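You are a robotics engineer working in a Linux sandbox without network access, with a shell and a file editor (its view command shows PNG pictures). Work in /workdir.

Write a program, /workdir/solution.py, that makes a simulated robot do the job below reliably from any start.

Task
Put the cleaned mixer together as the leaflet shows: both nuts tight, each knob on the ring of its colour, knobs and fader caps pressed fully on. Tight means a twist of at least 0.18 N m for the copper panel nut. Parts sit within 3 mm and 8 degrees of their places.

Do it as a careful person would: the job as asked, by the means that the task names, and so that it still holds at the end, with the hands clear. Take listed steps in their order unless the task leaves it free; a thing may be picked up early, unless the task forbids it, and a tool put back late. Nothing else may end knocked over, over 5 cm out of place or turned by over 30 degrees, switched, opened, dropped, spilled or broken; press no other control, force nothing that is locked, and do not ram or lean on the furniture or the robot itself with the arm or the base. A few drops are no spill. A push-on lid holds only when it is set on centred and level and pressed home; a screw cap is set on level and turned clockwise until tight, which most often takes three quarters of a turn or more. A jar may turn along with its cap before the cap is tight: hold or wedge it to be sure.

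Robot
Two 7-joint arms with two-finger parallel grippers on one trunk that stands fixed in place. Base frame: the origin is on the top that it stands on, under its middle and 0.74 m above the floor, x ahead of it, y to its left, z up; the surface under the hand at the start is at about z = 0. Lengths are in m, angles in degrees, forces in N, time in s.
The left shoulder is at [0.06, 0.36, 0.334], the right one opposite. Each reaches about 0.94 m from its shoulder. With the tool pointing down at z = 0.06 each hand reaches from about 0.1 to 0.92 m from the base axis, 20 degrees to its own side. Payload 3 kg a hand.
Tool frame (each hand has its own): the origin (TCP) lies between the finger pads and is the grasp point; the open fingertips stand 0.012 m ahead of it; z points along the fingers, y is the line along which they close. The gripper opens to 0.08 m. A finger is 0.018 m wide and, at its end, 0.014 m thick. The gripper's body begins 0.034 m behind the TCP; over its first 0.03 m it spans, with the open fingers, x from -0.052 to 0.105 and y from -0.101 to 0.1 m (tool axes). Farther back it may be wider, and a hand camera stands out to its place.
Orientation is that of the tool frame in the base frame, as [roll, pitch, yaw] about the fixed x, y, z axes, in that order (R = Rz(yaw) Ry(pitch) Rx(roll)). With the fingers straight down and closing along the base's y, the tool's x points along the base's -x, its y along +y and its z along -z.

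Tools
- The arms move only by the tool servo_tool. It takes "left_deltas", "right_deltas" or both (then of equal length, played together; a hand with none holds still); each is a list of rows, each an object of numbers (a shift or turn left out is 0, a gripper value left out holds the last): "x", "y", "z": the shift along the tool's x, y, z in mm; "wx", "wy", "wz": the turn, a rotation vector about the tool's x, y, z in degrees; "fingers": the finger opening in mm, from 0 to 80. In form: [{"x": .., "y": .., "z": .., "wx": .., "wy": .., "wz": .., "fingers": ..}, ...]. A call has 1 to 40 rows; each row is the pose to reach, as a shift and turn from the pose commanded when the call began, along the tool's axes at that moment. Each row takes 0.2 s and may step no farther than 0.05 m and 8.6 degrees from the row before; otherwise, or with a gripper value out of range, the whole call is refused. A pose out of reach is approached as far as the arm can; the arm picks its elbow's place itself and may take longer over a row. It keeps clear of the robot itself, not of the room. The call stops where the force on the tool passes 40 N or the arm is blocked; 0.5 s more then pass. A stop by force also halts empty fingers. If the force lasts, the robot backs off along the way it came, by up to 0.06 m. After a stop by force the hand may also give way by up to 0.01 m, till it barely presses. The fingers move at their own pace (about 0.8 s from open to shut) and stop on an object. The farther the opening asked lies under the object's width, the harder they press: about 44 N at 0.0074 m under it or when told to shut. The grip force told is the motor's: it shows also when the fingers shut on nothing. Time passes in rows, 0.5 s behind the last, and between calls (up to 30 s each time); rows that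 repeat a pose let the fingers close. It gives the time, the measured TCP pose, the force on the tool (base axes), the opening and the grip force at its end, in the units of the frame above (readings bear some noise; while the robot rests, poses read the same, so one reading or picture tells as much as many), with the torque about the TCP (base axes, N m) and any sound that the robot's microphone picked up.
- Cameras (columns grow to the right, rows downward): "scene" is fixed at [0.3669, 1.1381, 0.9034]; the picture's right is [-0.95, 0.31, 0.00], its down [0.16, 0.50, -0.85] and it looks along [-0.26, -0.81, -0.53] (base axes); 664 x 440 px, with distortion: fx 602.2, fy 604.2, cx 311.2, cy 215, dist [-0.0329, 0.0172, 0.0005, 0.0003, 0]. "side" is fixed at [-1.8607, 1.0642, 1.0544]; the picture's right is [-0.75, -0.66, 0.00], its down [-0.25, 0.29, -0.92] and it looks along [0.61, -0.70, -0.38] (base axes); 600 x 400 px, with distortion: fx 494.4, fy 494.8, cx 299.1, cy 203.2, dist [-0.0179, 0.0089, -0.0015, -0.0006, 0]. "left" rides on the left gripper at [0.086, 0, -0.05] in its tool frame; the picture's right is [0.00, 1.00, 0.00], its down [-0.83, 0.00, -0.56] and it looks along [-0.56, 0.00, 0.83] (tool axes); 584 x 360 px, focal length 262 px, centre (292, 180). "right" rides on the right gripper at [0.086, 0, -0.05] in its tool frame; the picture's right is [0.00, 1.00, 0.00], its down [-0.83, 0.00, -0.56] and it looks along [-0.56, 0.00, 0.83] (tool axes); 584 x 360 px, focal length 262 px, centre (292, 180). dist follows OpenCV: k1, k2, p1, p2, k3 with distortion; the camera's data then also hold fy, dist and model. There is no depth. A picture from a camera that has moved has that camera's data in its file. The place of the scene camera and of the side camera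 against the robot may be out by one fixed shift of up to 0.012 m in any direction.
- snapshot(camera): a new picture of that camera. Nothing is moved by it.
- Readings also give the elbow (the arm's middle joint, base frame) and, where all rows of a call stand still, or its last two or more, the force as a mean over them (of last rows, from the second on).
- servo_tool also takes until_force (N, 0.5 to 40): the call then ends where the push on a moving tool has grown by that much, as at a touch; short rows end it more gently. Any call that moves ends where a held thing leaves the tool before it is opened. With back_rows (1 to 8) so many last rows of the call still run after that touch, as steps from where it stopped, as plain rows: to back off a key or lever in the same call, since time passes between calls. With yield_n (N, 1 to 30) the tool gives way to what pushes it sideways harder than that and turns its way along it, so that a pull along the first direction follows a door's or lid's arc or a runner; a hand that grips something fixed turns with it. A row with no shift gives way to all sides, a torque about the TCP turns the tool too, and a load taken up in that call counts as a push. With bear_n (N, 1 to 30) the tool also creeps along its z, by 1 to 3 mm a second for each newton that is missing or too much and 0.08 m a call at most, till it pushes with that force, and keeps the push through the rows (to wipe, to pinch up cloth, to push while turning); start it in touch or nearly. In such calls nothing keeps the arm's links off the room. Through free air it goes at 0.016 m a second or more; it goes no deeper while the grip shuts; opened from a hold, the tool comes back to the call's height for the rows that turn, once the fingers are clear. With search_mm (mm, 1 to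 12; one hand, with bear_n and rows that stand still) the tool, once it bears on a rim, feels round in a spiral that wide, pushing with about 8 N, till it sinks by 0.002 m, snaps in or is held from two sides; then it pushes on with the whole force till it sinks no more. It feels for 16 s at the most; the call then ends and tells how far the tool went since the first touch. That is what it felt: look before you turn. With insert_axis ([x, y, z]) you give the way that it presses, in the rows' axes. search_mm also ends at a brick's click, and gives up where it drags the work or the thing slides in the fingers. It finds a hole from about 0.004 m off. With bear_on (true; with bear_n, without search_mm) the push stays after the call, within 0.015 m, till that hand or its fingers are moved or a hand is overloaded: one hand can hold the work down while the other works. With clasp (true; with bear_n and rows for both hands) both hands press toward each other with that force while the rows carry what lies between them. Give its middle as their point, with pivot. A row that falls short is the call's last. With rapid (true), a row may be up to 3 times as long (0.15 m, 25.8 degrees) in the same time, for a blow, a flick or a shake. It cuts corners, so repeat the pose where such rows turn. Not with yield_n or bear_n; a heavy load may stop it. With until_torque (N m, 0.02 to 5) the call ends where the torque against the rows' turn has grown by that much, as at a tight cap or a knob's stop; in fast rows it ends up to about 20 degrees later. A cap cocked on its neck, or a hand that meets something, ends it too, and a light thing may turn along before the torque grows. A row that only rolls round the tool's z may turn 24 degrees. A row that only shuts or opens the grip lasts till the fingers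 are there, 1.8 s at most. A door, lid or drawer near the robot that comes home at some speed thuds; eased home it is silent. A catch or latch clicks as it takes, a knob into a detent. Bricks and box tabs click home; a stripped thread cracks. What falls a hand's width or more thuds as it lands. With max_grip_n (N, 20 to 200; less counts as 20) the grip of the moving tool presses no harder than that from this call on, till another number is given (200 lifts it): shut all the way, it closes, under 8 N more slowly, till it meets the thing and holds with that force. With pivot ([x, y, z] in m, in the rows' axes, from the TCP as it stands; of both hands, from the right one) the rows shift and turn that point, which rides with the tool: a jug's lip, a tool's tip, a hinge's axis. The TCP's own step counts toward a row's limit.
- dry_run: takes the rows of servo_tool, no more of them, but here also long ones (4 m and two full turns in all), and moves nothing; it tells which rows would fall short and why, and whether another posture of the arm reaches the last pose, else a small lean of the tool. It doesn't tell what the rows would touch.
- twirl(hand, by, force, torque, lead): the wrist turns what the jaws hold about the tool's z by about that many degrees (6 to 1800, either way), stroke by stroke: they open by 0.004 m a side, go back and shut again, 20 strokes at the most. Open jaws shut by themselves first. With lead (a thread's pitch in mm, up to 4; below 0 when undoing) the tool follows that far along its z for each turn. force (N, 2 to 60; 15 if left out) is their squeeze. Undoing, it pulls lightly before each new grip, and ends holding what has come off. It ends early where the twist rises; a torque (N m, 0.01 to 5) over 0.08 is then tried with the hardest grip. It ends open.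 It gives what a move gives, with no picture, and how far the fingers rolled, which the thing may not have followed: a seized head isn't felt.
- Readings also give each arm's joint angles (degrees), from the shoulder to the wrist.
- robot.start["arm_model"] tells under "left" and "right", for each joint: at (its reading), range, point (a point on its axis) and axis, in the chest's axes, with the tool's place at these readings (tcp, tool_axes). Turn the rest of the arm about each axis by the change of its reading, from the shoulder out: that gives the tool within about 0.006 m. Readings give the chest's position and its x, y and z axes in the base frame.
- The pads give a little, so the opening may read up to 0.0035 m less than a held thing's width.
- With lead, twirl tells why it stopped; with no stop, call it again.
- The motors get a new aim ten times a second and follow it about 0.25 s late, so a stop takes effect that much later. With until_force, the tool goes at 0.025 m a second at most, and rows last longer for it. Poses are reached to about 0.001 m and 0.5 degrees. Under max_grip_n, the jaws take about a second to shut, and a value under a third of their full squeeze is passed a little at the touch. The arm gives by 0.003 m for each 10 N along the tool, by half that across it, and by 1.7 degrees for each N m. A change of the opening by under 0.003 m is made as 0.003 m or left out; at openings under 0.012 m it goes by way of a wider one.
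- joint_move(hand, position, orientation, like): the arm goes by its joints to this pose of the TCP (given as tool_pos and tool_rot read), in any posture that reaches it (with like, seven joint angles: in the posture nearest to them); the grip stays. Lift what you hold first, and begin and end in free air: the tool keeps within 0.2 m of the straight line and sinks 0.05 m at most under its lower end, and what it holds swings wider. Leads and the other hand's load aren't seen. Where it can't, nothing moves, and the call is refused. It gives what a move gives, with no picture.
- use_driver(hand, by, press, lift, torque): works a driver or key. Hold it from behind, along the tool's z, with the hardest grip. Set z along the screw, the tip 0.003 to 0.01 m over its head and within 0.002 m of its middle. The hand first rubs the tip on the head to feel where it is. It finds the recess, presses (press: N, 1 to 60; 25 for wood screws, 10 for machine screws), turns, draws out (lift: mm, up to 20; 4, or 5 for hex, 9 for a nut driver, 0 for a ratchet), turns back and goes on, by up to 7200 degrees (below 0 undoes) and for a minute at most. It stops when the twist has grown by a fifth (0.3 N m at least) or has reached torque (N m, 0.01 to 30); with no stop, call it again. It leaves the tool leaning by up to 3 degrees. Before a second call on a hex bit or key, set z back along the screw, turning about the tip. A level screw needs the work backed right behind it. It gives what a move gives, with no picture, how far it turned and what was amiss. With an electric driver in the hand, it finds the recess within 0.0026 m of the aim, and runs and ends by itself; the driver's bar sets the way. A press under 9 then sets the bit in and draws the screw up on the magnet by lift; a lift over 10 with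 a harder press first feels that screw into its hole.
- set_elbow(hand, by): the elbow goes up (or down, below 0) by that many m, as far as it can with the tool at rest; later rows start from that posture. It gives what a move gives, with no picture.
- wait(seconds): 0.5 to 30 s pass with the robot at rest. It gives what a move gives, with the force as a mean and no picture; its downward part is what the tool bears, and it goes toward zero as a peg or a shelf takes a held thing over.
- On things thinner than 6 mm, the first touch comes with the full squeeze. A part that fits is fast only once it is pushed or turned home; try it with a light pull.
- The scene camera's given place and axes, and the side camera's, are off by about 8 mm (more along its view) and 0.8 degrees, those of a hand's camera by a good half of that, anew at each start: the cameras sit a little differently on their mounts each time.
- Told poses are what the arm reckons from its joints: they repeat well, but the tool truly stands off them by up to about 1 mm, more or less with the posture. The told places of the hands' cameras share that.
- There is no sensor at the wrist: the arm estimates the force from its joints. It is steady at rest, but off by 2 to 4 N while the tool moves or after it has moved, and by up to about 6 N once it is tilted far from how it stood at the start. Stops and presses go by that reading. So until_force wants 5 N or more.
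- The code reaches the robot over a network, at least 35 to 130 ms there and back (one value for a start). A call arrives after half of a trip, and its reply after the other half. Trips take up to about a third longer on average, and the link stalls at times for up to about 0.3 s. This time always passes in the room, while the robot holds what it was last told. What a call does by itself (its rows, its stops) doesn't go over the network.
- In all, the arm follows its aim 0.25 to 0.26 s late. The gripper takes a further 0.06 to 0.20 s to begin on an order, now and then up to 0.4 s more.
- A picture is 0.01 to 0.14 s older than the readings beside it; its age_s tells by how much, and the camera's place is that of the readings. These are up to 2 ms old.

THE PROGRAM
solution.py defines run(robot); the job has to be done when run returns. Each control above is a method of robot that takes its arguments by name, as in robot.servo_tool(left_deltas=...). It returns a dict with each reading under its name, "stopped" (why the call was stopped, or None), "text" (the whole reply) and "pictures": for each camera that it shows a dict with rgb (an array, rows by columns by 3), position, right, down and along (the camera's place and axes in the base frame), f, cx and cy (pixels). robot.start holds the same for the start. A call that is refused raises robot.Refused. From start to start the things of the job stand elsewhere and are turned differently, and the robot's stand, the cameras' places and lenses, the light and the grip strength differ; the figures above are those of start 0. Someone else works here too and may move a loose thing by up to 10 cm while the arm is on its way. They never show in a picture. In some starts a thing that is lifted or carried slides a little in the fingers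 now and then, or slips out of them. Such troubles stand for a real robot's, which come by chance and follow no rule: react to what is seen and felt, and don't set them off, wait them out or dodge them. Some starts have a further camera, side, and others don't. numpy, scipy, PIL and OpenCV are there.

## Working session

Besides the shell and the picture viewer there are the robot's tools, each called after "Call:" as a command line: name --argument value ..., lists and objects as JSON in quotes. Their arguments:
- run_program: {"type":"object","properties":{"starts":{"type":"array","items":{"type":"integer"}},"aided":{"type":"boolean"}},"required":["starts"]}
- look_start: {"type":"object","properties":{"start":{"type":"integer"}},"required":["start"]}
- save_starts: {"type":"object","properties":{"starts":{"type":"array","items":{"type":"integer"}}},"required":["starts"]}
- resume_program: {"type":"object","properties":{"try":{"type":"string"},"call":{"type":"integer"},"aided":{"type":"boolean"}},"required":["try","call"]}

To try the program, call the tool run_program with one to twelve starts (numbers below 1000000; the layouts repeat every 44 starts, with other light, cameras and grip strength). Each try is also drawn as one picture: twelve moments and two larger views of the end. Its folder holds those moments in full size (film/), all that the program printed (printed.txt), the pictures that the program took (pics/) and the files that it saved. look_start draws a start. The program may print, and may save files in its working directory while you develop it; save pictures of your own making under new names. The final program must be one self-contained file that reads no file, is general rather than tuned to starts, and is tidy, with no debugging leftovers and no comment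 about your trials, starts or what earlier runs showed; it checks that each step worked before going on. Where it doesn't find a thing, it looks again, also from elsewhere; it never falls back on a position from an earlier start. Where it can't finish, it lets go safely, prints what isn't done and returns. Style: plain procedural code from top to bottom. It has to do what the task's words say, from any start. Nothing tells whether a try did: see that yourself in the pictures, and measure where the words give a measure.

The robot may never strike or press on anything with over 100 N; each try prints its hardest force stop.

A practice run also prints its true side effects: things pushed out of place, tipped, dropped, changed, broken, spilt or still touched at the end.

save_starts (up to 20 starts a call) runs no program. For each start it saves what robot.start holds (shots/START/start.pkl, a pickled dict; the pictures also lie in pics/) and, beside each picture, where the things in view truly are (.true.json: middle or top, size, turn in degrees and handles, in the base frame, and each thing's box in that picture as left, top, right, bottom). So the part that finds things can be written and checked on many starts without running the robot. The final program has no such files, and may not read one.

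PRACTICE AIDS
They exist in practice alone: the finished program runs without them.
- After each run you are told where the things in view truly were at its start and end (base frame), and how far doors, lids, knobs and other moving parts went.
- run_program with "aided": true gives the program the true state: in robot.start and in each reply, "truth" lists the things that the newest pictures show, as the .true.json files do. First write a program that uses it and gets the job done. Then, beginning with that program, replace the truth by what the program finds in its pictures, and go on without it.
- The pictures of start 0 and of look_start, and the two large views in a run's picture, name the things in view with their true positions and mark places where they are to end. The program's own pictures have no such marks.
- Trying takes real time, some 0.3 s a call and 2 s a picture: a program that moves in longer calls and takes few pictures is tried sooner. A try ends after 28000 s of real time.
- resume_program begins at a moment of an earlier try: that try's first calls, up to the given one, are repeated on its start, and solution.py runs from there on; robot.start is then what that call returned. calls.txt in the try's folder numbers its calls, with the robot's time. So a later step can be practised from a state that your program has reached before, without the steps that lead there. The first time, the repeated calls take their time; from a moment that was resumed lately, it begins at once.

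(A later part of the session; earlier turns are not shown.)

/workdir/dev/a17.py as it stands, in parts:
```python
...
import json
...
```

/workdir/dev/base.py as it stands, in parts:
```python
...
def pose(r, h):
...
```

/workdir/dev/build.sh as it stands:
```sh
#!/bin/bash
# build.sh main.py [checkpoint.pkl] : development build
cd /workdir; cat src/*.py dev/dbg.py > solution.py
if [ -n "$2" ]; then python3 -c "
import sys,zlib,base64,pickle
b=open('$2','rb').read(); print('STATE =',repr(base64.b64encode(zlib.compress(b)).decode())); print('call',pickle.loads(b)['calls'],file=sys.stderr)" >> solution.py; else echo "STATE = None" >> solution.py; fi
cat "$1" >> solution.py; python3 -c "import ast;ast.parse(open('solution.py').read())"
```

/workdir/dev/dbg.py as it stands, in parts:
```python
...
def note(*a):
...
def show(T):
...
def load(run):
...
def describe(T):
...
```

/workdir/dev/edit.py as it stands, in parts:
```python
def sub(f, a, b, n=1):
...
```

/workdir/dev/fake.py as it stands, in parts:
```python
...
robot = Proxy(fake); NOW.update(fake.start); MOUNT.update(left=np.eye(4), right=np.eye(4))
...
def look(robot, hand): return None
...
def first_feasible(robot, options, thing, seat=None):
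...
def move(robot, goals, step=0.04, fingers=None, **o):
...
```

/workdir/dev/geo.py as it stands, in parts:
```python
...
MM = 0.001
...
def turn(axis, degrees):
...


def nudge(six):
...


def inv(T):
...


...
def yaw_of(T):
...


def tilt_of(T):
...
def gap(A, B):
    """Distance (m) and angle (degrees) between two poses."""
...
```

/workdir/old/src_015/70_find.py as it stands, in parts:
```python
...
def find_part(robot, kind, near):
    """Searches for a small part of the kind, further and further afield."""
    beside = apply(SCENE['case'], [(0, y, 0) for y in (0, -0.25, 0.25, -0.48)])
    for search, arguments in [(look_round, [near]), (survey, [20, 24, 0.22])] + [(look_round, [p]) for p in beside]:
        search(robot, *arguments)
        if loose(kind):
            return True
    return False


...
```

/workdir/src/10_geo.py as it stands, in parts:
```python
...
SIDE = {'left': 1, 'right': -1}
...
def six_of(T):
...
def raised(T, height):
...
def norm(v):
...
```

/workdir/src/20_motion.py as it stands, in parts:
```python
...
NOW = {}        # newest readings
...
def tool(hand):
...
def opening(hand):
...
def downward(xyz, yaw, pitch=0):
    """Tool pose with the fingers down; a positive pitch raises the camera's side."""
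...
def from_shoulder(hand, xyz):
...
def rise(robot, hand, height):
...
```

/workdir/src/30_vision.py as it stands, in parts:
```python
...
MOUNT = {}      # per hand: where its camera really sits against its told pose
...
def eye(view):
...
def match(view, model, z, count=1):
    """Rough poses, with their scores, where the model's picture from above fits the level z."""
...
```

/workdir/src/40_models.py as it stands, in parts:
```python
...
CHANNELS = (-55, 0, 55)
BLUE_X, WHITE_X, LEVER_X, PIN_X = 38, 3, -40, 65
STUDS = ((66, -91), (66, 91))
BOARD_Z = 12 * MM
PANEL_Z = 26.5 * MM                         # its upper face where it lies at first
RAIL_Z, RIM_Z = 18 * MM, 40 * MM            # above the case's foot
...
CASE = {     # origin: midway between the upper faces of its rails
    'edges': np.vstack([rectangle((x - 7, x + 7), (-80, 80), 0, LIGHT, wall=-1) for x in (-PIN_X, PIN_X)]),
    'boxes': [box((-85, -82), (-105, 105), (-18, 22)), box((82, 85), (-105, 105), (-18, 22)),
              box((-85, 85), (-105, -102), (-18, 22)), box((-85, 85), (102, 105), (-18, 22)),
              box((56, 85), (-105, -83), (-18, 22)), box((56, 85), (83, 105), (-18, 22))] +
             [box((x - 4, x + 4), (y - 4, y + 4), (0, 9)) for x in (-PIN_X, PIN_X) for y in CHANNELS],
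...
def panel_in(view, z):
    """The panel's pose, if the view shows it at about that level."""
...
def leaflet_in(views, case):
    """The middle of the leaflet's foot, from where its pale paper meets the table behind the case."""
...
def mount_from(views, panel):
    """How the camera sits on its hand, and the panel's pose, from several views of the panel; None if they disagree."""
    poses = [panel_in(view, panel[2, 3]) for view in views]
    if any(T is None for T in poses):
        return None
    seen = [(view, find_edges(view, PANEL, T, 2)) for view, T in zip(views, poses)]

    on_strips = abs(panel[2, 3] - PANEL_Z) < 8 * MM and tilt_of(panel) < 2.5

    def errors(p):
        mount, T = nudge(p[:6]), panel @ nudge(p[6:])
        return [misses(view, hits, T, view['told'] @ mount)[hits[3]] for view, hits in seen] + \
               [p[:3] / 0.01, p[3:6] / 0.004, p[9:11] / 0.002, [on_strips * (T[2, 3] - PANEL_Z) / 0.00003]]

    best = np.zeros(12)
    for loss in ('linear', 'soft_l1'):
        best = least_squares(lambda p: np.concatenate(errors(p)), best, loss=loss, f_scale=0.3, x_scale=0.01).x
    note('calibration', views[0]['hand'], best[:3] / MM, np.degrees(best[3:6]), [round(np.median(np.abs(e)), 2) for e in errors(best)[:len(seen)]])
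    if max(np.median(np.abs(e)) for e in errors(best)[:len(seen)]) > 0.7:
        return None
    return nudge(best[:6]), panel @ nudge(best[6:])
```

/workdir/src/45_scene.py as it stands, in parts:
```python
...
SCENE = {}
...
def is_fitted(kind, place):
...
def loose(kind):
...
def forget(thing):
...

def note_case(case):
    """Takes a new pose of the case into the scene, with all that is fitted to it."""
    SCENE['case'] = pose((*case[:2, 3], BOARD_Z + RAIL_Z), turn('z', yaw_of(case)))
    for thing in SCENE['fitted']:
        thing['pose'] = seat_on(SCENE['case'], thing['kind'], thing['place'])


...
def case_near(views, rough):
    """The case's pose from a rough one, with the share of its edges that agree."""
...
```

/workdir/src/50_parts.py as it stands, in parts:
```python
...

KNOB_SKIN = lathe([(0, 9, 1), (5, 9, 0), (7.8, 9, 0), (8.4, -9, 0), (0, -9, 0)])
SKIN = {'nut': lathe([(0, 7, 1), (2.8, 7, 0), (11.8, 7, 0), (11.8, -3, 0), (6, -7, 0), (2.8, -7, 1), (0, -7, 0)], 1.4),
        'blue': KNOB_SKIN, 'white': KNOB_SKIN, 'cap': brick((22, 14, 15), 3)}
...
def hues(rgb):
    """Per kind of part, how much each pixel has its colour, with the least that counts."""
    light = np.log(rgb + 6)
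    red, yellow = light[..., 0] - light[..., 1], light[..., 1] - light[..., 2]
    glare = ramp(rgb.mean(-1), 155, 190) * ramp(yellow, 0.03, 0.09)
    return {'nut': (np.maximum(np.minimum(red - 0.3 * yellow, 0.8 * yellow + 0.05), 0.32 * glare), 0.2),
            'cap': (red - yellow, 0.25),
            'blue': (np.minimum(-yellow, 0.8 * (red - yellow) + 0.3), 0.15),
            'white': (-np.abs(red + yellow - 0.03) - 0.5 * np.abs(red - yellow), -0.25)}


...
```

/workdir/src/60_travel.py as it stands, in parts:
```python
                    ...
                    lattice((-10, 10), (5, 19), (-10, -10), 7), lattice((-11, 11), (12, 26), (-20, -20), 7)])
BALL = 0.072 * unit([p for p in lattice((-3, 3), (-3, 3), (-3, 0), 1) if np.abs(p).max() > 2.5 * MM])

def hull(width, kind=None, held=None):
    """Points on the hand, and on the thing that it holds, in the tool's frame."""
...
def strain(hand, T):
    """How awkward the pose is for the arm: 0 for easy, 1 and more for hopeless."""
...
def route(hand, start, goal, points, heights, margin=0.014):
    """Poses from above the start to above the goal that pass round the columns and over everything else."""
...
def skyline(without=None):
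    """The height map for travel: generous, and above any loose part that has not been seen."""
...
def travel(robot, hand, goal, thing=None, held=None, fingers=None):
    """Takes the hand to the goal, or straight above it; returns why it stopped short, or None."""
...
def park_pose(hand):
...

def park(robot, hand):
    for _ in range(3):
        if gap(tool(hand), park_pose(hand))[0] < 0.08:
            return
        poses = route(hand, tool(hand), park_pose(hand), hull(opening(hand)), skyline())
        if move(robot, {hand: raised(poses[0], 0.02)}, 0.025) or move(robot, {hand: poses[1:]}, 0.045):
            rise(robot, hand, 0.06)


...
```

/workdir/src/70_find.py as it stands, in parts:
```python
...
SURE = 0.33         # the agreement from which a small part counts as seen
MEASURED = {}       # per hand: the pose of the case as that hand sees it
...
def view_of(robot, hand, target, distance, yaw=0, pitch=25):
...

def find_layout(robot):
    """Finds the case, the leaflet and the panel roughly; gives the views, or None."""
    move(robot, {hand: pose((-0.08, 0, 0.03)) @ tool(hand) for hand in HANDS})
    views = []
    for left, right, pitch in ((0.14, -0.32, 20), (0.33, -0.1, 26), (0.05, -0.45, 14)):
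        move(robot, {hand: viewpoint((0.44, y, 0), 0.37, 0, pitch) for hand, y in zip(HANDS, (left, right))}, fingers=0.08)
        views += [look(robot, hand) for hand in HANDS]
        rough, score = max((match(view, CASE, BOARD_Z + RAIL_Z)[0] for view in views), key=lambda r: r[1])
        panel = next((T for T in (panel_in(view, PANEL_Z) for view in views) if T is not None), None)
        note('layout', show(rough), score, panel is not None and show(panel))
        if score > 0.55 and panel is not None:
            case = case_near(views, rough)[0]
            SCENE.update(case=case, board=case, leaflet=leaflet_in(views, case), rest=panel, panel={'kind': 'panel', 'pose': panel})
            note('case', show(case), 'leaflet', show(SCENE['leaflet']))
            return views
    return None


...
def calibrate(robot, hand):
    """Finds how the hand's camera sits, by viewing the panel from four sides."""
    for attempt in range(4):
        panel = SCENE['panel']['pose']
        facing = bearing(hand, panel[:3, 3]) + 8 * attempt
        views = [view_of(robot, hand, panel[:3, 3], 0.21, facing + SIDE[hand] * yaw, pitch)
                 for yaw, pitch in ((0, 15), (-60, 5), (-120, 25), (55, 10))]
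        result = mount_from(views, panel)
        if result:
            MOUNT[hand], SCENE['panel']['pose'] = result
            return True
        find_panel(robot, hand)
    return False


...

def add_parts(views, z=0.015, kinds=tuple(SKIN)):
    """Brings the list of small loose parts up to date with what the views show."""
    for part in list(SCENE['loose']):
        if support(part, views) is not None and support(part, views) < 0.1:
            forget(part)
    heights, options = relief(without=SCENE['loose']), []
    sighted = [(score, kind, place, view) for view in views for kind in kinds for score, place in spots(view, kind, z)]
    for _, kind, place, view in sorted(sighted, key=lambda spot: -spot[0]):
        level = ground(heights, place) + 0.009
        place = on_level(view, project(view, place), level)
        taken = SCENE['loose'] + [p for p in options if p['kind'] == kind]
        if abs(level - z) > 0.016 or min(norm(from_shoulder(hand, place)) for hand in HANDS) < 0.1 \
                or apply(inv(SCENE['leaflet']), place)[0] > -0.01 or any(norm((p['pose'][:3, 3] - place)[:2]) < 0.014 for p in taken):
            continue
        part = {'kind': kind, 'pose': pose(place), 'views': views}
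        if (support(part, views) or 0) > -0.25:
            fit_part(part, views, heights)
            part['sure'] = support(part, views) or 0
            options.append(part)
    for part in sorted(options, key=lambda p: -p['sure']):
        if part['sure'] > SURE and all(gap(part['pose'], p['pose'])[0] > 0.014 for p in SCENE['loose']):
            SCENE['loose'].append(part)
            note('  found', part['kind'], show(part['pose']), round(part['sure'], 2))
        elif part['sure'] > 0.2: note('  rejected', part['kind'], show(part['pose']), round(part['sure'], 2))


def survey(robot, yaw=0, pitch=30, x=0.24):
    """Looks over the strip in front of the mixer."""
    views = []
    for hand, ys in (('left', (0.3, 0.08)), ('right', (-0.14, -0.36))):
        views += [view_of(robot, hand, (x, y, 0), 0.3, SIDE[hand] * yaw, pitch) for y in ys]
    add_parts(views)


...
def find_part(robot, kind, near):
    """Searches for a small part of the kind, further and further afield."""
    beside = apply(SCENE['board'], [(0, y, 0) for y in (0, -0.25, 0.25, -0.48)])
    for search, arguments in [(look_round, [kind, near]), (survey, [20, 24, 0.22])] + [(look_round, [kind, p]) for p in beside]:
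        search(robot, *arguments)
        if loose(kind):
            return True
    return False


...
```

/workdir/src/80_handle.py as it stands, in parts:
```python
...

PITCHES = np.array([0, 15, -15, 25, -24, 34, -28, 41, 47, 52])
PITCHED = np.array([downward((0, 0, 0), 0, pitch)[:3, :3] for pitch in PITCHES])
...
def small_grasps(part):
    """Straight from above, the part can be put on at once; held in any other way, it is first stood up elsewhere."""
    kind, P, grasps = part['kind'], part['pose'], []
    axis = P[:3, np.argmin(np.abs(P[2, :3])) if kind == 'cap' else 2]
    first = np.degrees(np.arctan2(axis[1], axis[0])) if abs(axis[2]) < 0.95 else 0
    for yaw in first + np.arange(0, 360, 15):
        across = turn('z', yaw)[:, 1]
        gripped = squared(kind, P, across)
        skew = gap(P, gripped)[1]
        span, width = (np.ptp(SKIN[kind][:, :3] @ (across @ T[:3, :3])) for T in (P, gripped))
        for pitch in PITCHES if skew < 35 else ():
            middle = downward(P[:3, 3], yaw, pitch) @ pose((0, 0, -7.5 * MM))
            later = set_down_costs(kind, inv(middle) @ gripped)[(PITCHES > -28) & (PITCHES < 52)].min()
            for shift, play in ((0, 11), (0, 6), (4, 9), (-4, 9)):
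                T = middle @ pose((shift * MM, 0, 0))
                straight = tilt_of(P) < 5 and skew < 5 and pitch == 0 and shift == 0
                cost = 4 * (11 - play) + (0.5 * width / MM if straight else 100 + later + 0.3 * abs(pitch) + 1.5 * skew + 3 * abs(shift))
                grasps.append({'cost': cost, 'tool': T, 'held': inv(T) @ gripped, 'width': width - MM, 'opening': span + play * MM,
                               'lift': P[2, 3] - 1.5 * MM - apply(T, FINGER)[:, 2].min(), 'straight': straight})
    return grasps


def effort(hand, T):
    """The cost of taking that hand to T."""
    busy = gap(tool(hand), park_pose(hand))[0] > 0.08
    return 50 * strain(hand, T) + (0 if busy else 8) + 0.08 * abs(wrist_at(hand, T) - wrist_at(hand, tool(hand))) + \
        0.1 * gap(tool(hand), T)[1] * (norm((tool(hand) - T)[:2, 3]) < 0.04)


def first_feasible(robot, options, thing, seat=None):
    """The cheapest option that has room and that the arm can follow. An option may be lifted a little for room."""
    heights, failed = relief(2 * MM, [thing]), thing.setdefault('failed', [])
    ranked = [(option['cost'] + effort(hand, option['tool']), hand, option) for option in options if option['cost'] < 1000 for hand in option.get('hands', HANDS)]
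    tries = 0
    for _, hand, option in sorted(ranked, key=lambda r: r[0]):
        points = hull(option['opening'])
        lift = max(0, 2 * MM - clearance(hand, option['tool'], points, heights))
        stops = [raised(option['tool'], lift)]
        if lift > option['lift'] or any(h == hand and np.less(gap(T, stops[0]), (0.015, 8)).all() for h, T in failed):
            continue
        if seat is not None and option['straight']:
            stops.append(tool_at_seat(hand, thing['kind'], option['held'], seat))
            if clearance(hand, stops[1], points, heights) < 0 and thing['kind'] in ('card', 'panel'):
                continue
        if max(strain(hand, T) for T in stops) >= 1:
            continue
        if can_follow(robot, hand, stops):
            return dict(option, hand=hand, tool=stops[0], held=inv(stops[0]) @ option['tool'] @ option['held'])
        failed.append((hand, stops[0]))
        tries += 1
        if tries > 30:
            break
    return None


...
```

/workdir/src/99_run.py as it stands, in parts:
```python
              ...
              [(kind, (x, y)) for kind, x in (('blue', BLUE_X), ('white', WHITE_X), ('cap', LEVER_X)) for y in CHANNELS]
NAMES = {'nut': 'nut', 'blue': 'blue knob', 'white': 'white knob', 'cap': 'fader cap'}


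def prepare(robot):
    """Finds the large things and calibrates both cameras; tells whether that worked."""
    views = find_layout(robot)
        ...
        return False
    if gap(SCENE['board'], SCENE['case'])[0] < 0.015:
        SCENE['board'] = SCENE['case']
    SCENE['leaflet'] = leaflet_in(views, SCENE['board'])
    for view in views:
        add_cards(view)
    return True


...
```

```bash
cd /workdir && cat dev/edit.py && cp -r src old/src_018 && cat > dev/e20.py <<'E'
exec(open('dev/edit.py').read())
# calibration: pin the height once the free fit has found the panel on its strips
sub('src/40_models.py', """    on_strips = abs(panel[2, 3] - PANEL_Z) < 8 * MM and tilt_of(panel) < 2.5

    def errors(p):""", """    def errors(p):""")
sub('src/40_models.py', """    best = np.zeros(12)
    for loss in ('linear', 'soft_l1'):
        best = least_squares(lambda p: np.concatenate(errors(p)), best, loss=loss, f_scale=0.3, x_scale=0.01).x
""", """    best, on_strips = np.zeros(12), False
    for loss in ('linear', 'linear', 'soft_l1'):
        best = least_squares(lambda p: np.concatenate(errors(p)), best, loss=loss, f_scale=0.3, x_scale=0.01).x
        on_strips = abs((panel @ nudge(best[6:]))[2, 3] - PANEL_Z) < 5 * MM and tilt_of(panel @ nudge(best[6:])) < 2.5
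""")
sub('src/45_scene.py', """def note_case(case):
    \"\"\"Takes a new pose of the case into the scene, with all that is fitted to it.\"\"\"
    SCENE['case'] = pose((*case[:2, 3], BOARD_Z + RAIL_Z), turn('z', yaw_of(case)))
""", """def level_at(T, z):
    return pose((*T[:2, 3], z), turn('z', yaw_of(T)))


def note_case(case):
    \"\"\"Takes a new pose of the case into the scene, with all that is fitted to it.\"\"\"
    SCENE['case'] = level_at(case, BOARD_Z + RAIL_Z)
""")
sub('src/50_parts.py', "'cap': (red - yellow, 0.25),", "'cap': (np.minimum(red - yellow, red + 0.15), 0.25),")
sub('src/70_find.py', """def find_layout(robot):
    \"\"\"Finds the case, the leaflet and the panel roughly; gives the views, or None.\"\"\"""", """def note_layout(views):
    \"\"\"Takes the work board, the leaflet and the panel's strips from the first views; tells whether they show them.\"\"\"
    rough, score = max((match(view, CASE, BOARD_Z + RAIL_Z)[0] for view in views), key=lambda r: r[1])
    panel = next((T for T in (panel_in(view, PANEL_Z) for view in views) if T is not None), None)
    note('layout', show(rough), score, panel is not None and show(panel))
    if score < 0.55 or panel is None:
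        return False
    board = level_at(case_near(views, rough)[0], BOARD_Z + RAIL_Z)
    if MEASURED and gap(board, SCENE['case'])[0] < 0.015:
        board = SCENE['case']
    SCENE.update(board=board, leaflet=leaflet_in(views, board), rest=level_at(panel, PANEL_Z))
    note('board', show(board), 'leaflet', show(SCENE['leaflet']))
    return True


def find_layout(robot):
    \"\"\"Finds the case, the leaflet and the panel roughly; gives the views, or None.\"\"\"""")
sub('src/70_find.py', """        rough, score = max((match(view, CASE, BOARD_Z + RAIL_Z)[0] for view in views), key=lambda r: r[1])
        panel = next((T for T in (panel_in(view, PANEL_Z) for view in views) if T is not None), None)
        note('layout', show(rough), score, panel is not None and show(panel))
        if score > 0.55 and panel is not None:
            case = case_near(views, rough)[0]
            SCENE.update(case=case, board=case, leaflet=leaflet_in(views, case), rest=panel, panel={'kind': 'panel', 'pose': panel})
            note('case', show(case), 'leaflet', show(SCENE['leaflet']))
            return views
""", """        if note_layout(views):
            SCENE.update(case=SCENE['board'], panel={'kind': 'panel', 'pose': SCENE['rest']})
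            return views
""")
sub('src/70_find.py', """        views = [view_of(robot, hand, panel[:3, 3], 0.21, facing + SIDE[hand] * yaw, pitch)
                 for yaw, pitch in ((0, 15), (-60, 5), (-120, 25), (55, 10))]
""", """        views = []
        for yaw, pitch, aside in ((0, 15, 0.045), (-60, 5, -0.045), (-120, 25, 0.045), (55, 10, -0.045)):
            yaw = facing + SIDE[hand] * yaw
            views.append(view_of(robot, hand, panel[:3, 3] + SIDE[hand] * aside * turn('z', yaw)[:, 1], 0.21, yaw, pitch))
""")
sub('src/70_find.py', """        views = []
        for y in (-0.04, 0.04):
            travel(robot, hand, SCENE['case'] @ downward((0, y, height), 0, 8), fingers=0.08)
            views.append(look(robot, hand))
        T, share = case_near(views, SCENE['case'])
        note('measured', hand, show(T), round(share, 2))
        if share > (0.5 if SCENE['fitted'] else 0.85):
            MEASURED[hand] = T
            note_case(T)
            return True
""", """        fits = []
        for y in (-0.04, 0.04):
            travel(robot, hand, SCENE['case'] @ downward((0, y, height), 0, 8), fingers=0.08)
            fits.append(case_near([look(robot, hand)], SCENE['case']))
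        (A, B), shares = zip(*fits)
        note('measured', hand, show(A), show(B), np.round(shares, 2))
        if min(shares) > (0.5 if SCENE['fitted'] else 0.8) and gap(A, B)[0] < 4 * MM:
            MEASURED[hand] = A @ nudge(six_of(inv(A) @ B) / 2)
            note_case(MEASURED[hand])
            return True
""")
sub('src/99_run.py', """    if gap(SCENE['board'], SCENE['case'])[0] < 0.015:
        SCENE['board'] = SCENE['case']
    SCENE['leaflet'] = leaflet_in(views, SCENE['board'])
""", """    note_layout(views)
""")
# parking
sub('src/60_travel.py', """def park(robot, hand):
    for _ in range(3):
        if gap(tool(hand), park_pose(hand))[0] < 0.08:
            return
        poses = route(hand, tool(hand), park_pose(hand), hull(opening(hand)), skyline())
        if move(robot, {hand: raised(poses[0], 0.02)}, 0.025) or move(robot, {hand: poses[1:]}, 0.045):
            rise(robot, hand, 0.06)
""", """def is_parked(hand):
    return gap(tool(hand), park_pose(hand))[0] < 0.08


def park(robot, hand):
    \"\"\"Takes the hand out of the way, and unwinds the arm if it has got stuck or twisted on the way.\"\"\"
    goal = park_pose(hand)
    for _ in range(3):
        if is_parked(hand):
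            return
        poses = route(hand, tool(hand), goal, hull(opening(hand)), skyline())
        stop = move(robot, {hand: raised(poses[0], 0.02)}, 0.025) or move(robot, {hand: poses[1:]}, 0.045)
        if stop:
            rise(robot, hand, 0.06)
        twisted = np.abs(np.subtract(NOW[hand + '_joint angles'], PARKED_JOINTS)).max() > 100
        if (stop or twisted) and tool(hand)[2, 3] > 0.17:
            angles = Rotation.from_matrix(goal[:3, :3]).as_euler('xyz', degrees=True)
            try:
                NOW.update(robot.joint_move(hand=hand, position=goal[:3, 3].tolist(), orientation=angles.tolist(), like=PARKED_JOINTS))
            except robot.Refused:
                pass
""")
sub('src/60_travel.py', """BALL = 0.072""", """PARKED_JOINTS = [-41, -23, 0, 150, 0, 52, -21]
BALL = 0.072""")
sub('src/80_handle.py', """    busy = gap(tool(hand), park_pose(hand))[0] > 0.08
    return 50 * strain(hand, T) + (0 if busy else 8) +""", """    return 50 * strain(hand, T) + 8 * is_parked(hand) +""")
sub('src/80_handle.py', "((0, 11), (0, 6), (4, 9), (-4, 9))", "((0, 11), (0, 6), (4, 9), (-4, 9), (8, 9), (-8, 9))")
sub('src/80_handle.py', "1.5 * skew + 3 * abs(shift))", "1.5 * skew + 0.75 * shift ** 2)")
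sub('src/80_handle.py', "PITCHES = np.array([0, 15, -15, 25, -24, 34, -28, 41, 47, 52])", "PITCHES = np.array([0, 15, -15, 25, -24, 34, -28, 41, 45, 48, 52])")
sub('src/80_handle.py', """        if lift > option['lift'] or any(h == hand and np.less(gap(T, stops[0]), (0.015, 8)).all() for h, T in failed):
            continue
""", """        alike = [T for h, T in failed if h == hand and np.less(gap(T, stops[0]), (0.015, 8)).all()]
        if lift > option['lift'] or any(strain(hand, stops[0]) > strain(hand, T) - 0.1 for T in alike):
            continue
""")
sub('src/80_handle.py', "if tries > 30:", "if tries > 40:")
# misjudged kinds
sub('src/70_find.py', """def add_parts(views, z=0.015, kinds=tuple(SKIN)):
    \"\"\"Brings the list of small loose parts up to date with what the views show.\"\"\"
""", """def add_parts(views, z=0.015, sought=None):
    \"\"\"Brings the list of small loose parts up to date with what the views show on a level.
    A part that was taken for something else may turn out to be of the kind sought.\"\"\"
    kinds = {kind for kind, place in SMALL_STEPS if not is_fitted(kind, place) and (z < 0.02 or kind == sought)}
""")
sub('src/70_find.py', "for view in views for kind in kinds for score", "for view in views for kind in sorted(kinds) for score")
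sub('src/70_find.py', "taken = SCENE['loose'] + [p for p in options if p['kind'] == kind]", "taken = (loose(kind) if kind == sought else SCENE['loose']) + [p for p in options if p['kind'] == kind]")
sub('src/70_find.py', """        if part['sure'] > SURE and all(gap(part['pose'], p['pose'])[0] > 0.014 for p in SCENE['loose']):
            SCENE['loose'].append(part)
""", """        rivals = [p for p in SCENE['loose'] if gap(part['pose'], p['pose'])[0] < 0.014]
        if part['sure'] > SURE and all(part['kind'] == sought != p['kind'] and p['sure'] < part['sure'] + 0.1 for p in rivals):
            for rival in rivals:
                forget(rival)
            SCENE['loose'].append(part)
""")
sub('src/70_find.py', "def survey(robot, yaw=0, pitch=30, x=0.24):", "def survey(robot, sought=None, yaw=0, pitch=30, x=0.24):")
sub('src/70_find.py', """for y in ys]
    add_parts(views)""", """for y in ys]
    add_parts(views, sought=sought)""")
sub('src/70_find.py', """    add_parts(views)
    add_parts(views, SCENE['panel']['pose'][2, 3] + 0.009, [kind])""", """    for z in (0.015, SCENE['panel']['pose'][2, 3] + 0.009):
        add_parts(views, z, kind)""")
sub('src/70_find.py', """[(look_round, [kind, near]), (survey, [20, 24, 0.22])] + [(look_round, [kind, p]) for p in beside]:
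        search(robot, *arguments)""", """[(look_round, [near]), (survey, [20, 24, 0.22])] + [(look_round, [p]) for p in beside]:
        search(robot, kind, *arguments)""")
sub('src/99_run.py', """SMALL_STEPS = [('nut', stud) for stud in STUDS] + \\
              [(kind, (x, y)) for kind, x in (('blue', BLUE_X), ('white', WHITE_X), ('cap', LEVER_X)) for y in CHANNELS]
NAMES = {'nut': 'nut', 'blue': 'blue knob', 'white': 'white knob', 'cap': 'fader cap'}


""", "")
sub('src/50_parts.py', """KNOB_SKIN = lathe""", """NAMES = {'nut': 'nut', 'blue': 'blue knob', 'white': 'white knob', 'cap': 'fader cap'}
SMALL_STEPS = [('nut', stud) for stud in STUDS] + \\
              [(kind, (x, y)) for kind, x in (('blue', BLUE_X), ('white', WHITE_X), ('cap', LEVER_X)) for y in CHANNELS]
KNOB_SKIN = lathe""")
E
python3 dev/e20.py && sed -n 1,12p src/99_run.py && cat dev/fake.py | head -60
```

```text
def sub(f, a, b, n=1):
    s = open(f).read()
    assert s.count(a) >= 1, (f, a)
    open(f, 'w').write(s.replace(a, b) if n == 0 else s.replace(a, b, n))
def cut(f, start, end, new):
    s = open(f).read(); i = s.index(start); j = s.index(end, i) if end else len(s)
    open(f, 'w').write(s[:i] + new + s[j:])


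# ------------------------------------------------------------------ the job

def prepare(robot):
    """Finds the large things and calibrates both cameras; tells whether that worked."""
    views = find_layout(robot)
    if views is None or not all(calibrate(robot, hand) and measure_case(robot, hand) for hand in HANDS):
        return False
    note_layout(views)
    for view in views:
        add_cards(view)
exec(open('dev/a17.py').read().split("if __name__")[0])
import sys
class Fake:
    class Refused(Exception): pass
    def __init__(s, start):
        s.start = start; s.T = {h: pose(start[h+'_tool_pos'], turn('xyz', start[h+'_tool_rot'])) for h in HANDS}; s.w = {h: 0.08 for h in HANDS}; s.clock = 0; s.width = 0.014; s.turned = 0
    def reply(s, stopped=None, text=''):
        r = {'clock': s.clock, 'stopped': stopped, 'text': text}
        for h in HANDS:
            r.update({h+'_tool_pos': s.T[h][:3,3].tolist(), h+'_tool_rot': Rotation.from_matrix(s.T[h][:3,:3]).as_euler('xyz', degrees=True).tolist(), h+'_gripper_width': s.w[h], h+'_gripper_force': 30*(s.w[h]==s.width), h+'_ft_force': [0,0,0], h+'_moment': [0,0,0], h+'_joint angles': [0]*7})
        return r
    def servo_tool(s, **kw):
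        text = ''; stopped = None
        for h in HANDS:
            rows = kw.get(h+'_deltas')
            if not rows: continue
            assert 1 <= len(rows) <= 40, len(rows)
            prev = np.eye(4); T0 = s.T[h]
            for r in rows:
                D = pose(np.array([r.get(k,0) for k in 'xyz'])*MM, spin(np.radians([r.get(k,0) for k in ('wx','wy','wz')])))
                d, a = gap(prev, D); six = six_of(inv(prev) @ D)
                roll_only = d < 0.0012 and norm(six[3:5]) < 0.005
                if d > 0.05 or a > (24 if roll_only else 8.6): print('REFUSED step', d, a, six); traceback.print_stack(limit=4)
                prev = D
                if 'fingers' in r:
                    assert 0 <= r['fingers'] <= 80, r
                    s.w[h] = r['fingers']*MM if r['fingers'] > 0 else s.width
            s.T[h] = T0 @ prev; n = len(rows)
        s.clock += 0.2*n + 0.6
        if kw.get('bear_n', 0) >= 20: text = 'heard: snap'
        if 'until_torque' in kw:
            s.turned += 1
            if s.turned > 1: stopped = 'torque'
            if s.turned > 1: s.turned = 0
        return s.reply(stopped, text)
    def dry_run(s, **kw):
        for v in kw.values(): assert len(v) <= 40, len(v)
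        return {'text': 'every row'}
    def wait(s, seconds): return s.reply()
s = int(sys.argv[1]); fake = Fake(pickle.load(open(f'shots/{s}/start.pkl','rb')))
robot = Proxy(fake); NOW.update(fake.start); MOUNT.update(left=np.eye(4), right=np.eye(4))
TT = things(s); pn = [t for t in TT if t['name'][-5:] == 'panel'][0]; L = [t for t in TT if 'leaflet' in t['name']][0]
case = pose((pn['centre'][0]+0.005, pn['centre'][1]-0.26, 0.030)); rest = pose((*pn['centre'][:2], PANEL_Z))
SCENE.update(cards=[], loose=[], fitted=[], case=case, board=case, rest=rest, panel={'kind':'panel','pose':rest}, leaflet=pose((L['centre'][0]-0.097, L['centre'][1], 0)))
for t in TT:
    if 'card' in t['name']: SCENE['cards'].append({'kind':'card','pose':pose((*t['centre'][:2], BOARD_Z+PCB), turn('z', t['yaw']+90))})
    if t['name'] in KIND: SCENE['loose'].append({'kind':KIND[t['name']],'pose':pose(t['centre'], turn('z', t['yaw']+90) @ turn('x', t['tilt'])), 'sure':0.7, 'views':[]})
for h in HANDS: MEASURED[h] = case
def look(robot, hand): return None
def inspect(robot, hand, thing): return True
def check_hold(*a): return True
def check_small_hold(*a): return True
def is_seated(robot, hand, thing, seat): thing['pose'] = seat; return True
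def checkpoint(n): note('CP', n, 'cpu %.0f' % time.process_time())
def support(*a): return 1
def trace(*a): pass
_ff = first_feasible
def first_feasible(robot, options, thing, seat=None):
    t = time.time(); g = _ff(robot, options, thing, seat)
    if g and 'width' in g: fake.width = g['width']
```

```bash
cd /workdir && cat > dev/a44.py <<'E'
exec(open('dev/lib.py').read())
D=load('runs/018_start14'); V=D['views']
MOUNT.update(left=np.eye(4),right=np.eye(4)); MEASURED.clear(); SCENE.update(fitted=[])
print(note_layout(V[:2]))
m,p=mount_from(V[2:6],SCENE['rest']); print(show(p)); MOUNT['left']=m
for v in V[6:8]: T,s=case_near([v],SCENE['board']); print(show(T),s)
MOUNT['right']=D['mount']['right']; note_layout(V[:2])
D=load('runs/018_start8'); V=[v for v in D['views'] if v['tag']=='survey']
d=pickle.load(open('runs/018_start8/cp_survey.pkl','rb')); SCENE.update(d['scene'])
add_parts(V[:4])
d=pickle.load(open('runs/018_start2/cp_step10.pkl','rb'))
MOUNT.update(d['mount']); SCENE.update(d['scene']); NOW.update(d['now'])
def can_follow(robot,hand,stops): print(hand,describe(stops[0]),'r %.0f'%(norm(from_shoulder('right',stops[0][:3,3]))*1000),'strain %.2f'%strain(hand,stops[0])); return False
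t=time.time(); part=loose('cap')[0]; first_feasible(None,small_grasps(part),part,np.eye(4)); print(time.time()-t)
E
python3 dev/a44.py | cut -c1-150; python3 dev/fake.py 2 | tail -3 | cut -c1-200
```

```text
layout (422.6 4.3 30.0 | yaw -180.0 tilt 0.0) 0.8034260272979736 (416.2 259.0 14.5 | yaw 0.5 tilt 0.1)
board (422.9 -23.6 30.0 | yaw 0.9 tilt 0.0) leaflet (543.0 -29.8 0.0 | yaw -1.1 tilt 0.0)
True
calibration left [  1.02  -3.93 -13.52] [ 0.02 -0.01  0.01] [np.float64(0.13), np.float64(0.19), np.float64(0.13), np.float64(0.09)]
(409.8 259.9 26.5 | yaw 0.5 tilt 0.0)
(413.9 -0.2 29.7 | yaw 0.4 tilt 0.0) 1.0
(414.7 -0.2 29.8 | yaw 0.5 tilt 0.1) 1.0
layout (415.9 0.3 30.0 | yaw -180.0 tilt 0.0) 0.9390848278999329 (409.0 260.1 26.4 | yaw 0.5 tilt 0.1)
board (415.8 0.6 30.0 | yaw 0.1 tilt 0.0) leaflet (543.8 -31.1 0.0 | yaw 0.1 tilt 0.0)
  found blue (287.9 253.3 21.0 | yaw 11.3 tilt 0.0) 0.86
  found cap (193.2 -260.1 7.5 | yaw 116.5 tilt 0.0) 0.82
  found blue (261.1 -230.0 21.0 | yaw 36.3 tilt 0.0) 0.81
  found white (302.6 347.5 21.0 | yaw 2.3 tilt 0.0) 0.8
  found cap (246.0 -153.3 19.5 | yaw 76.3 tilt 0.0) 0.8
  found nut (166.5 245.1 7.0 | yaw -12.9 tilt 0.0) 0.78
  found cap (292.9 -173.0 19.5 | yaw 29.4 tilt 0.0) 0.77
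  found nut (233.9 71.8 19.0 | yaw -22.0 tilt 0.0) 0.73
  found blue (169.5 -25.6 9.0 | yaw 5.2 tilt 180.0) 0.7
  found white (240.3 -337.8 21.0 | yaw 26.2 tilt 0.0) 0.67
  found white (186.8 31.2 9.0 | yaw 6.1 tilt 0.0) 0.56
left (186 -330 17.7 yaw 179 pitch -28) r 129 strain 0.61
left (189 -330 17.7 yaw 179 pitch -28) r 133 strain 0.45
left (186 -329 17.7 yaw -166 pitch -28) r 129 strain 0.47
left (189 -328 17.7 yaw -166 pitch -28) r 133 strain 0.31
left (186 -331 17.7 yaw 164 pitch -28) r 129 strain 0.72
left (190 -330 18.9 yaw -1 pitch 45) r 134 strain 0.88
left (193 -330 17.7 yaw 179 pitch -28) r 136 strain 0.29
left (189 -332 17.7 yaw 164 pitch -28) r 132 strain 0.58
left (185 -328 18.2 yaw -151 pitch -28) r 129 strain 0.61
left (187 -329 18.9 yaw 14 pitch 45) r 131 strain 0.90
right (190 -330 18.9 yaw -1 pitch 45) r 134 strain 0.88
right (187 -329 18.9 yaw 14 pitch 45) r 131 strain 0.90
left (192 -327 18.2 yaw -166 pitch -28) r 136 strain 0.15
left (188 -326 18.2 yaw -151 pitch -28) r 133 strain 0.46
left (190 -328 18.9 yaw 14 pitch 45) r 134 strain 0.77
right (190 -328 18.9 yaw 14 pitch 45) r 134 strain 0.77
left (193 -330 18.9 yaw -1 pitch 45) r 137 strain 0.76
left (192 -333 18.2 yaw 164 pitch -28) r 135 strain 0.44
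right (190 -332 18.9 yaw -16 pitch 45) r 133 strain 0.92
right (187 -333 20.4 yaw -31 pitch 45) r 130 strain 0.91
right (193 -330 18.9 yaw -1 pitch 45) r 137 strain 0.76
left (193 -327 20.4 yaw 14 pitch 45) r 137 strain 0.64
left (188 -333 18.2 yaw 149 pitch -28) r 131 strain 1.00
left (189 -326 20.4 yaw 29 pitch 45) r 134 strain 0.96
right (189 -326 20.4 yaw 29 pitch 45) r 134 strain 0.89
right (193 -327 20.4 yaw 14 pitch 45) r 137 strain 0.64
right (193 -333 20.4 yaw -16 pitch 45) r 136 strain 0.81
right (192 -324 20.4 yaw 29 pitch 45) r 137 strain 0.76
left (188 -328 15.9 yaw -166 pitch -15) r 132 strain 0.99
right (192 -335 20.4 yaw -31 pitch 45) r 134 strain 0.75
left (192 -330 15.9 yaw 179 pitch -15) r 135 strain 0.95
left (192 -327 16.3 yaw -166 pitch -15) r 136 strain 0.82
4.095118045806885
CP cards cpu 1Traceback (most recent call last):
  File "/workdir/dev/fake.py", line 73, in <module>
    print(assemble(robot), NOW['clock'], DBG['calls'])
          ~~~~~~~~^^^^^^^
  File "/workdir/src/99_run.py", line 42, in assemble
    if not fit_cards(robot):
           ~~~~~~~~~^^^^^^^
  File "/workdir/src/85_large.py", line 129, in fit_cards
    if not empty or not fit_card(robot, empty[0]):
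                        ~~~~~~~~^^^^^^^^^^^^^^^^^
  File "/workdir/src/85_large.py", line 95, in fit_card
    grasp = pick_up(robot, card, seat_on(SCENE['case'], 'card', place))
  File "/workdir/src/80_handle.py", line 94, in pick_up
    grasp = first_feasible(robot, (small_grasps if thing['kind'] in SKIN else large_grasps)(thing), thing, seat)
  File "/workdir/dev/fake.py", line 59, in first_feasible
    t = time.time(); g = _ff(robot, options, thing, seat)
                         ~~~^^^^^^^^^^^^^^^^^^^^^^^^^^^^^
  File "/workdir/src/80_handle.py", line 81, in first_feasible
    if can_follow(robot, hand, stops):
       ~~~~~~~~~~^^^^^^^^^^^^^^^^^^^^
  File "/workdir/src/60_travel.py", line 120, in can_follow
    make_way(robot, hand)
    ~~~~~~~~^^^^^^^^^^^^^
  File "/workdir/src/60_travel.py", line 115, in make_way
    park(robot, OTHER[hand])
    ~~~~^^^^^^^^^^^^^^^^^^^^
  File "/workdir/src/60_travel.py", line 109, in park
    NOW.update(robot.joint_move(hand=hand, position=goal[:3, 3].tolist(), orientation=angles.tolist(), like=PARKED_JOINTS))
               ^^^^^^^^^^^^^^^^
  File "/workdir/dev/dbg.py", line 10, in __getattr__
    f = getattr(self._r, name)
AttributeError: 'Fake' object has no attribute 'joint_move'
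```

```bash
cd /workdir && sed -i "s/h+'_joint angles': \[0\]\*7/h+'_joint angles': PARKED_JOINTS/" dev/fake.py && python3 dev/fake.py 2 | tail -2 | cut -c1-200; dev/build.sh dev/empty.py
```

```text
mixer (415.0 0.0 30.0 | yaw 0.0 tilt 0.0) 1.0
[] 720.2000000000003 348
```

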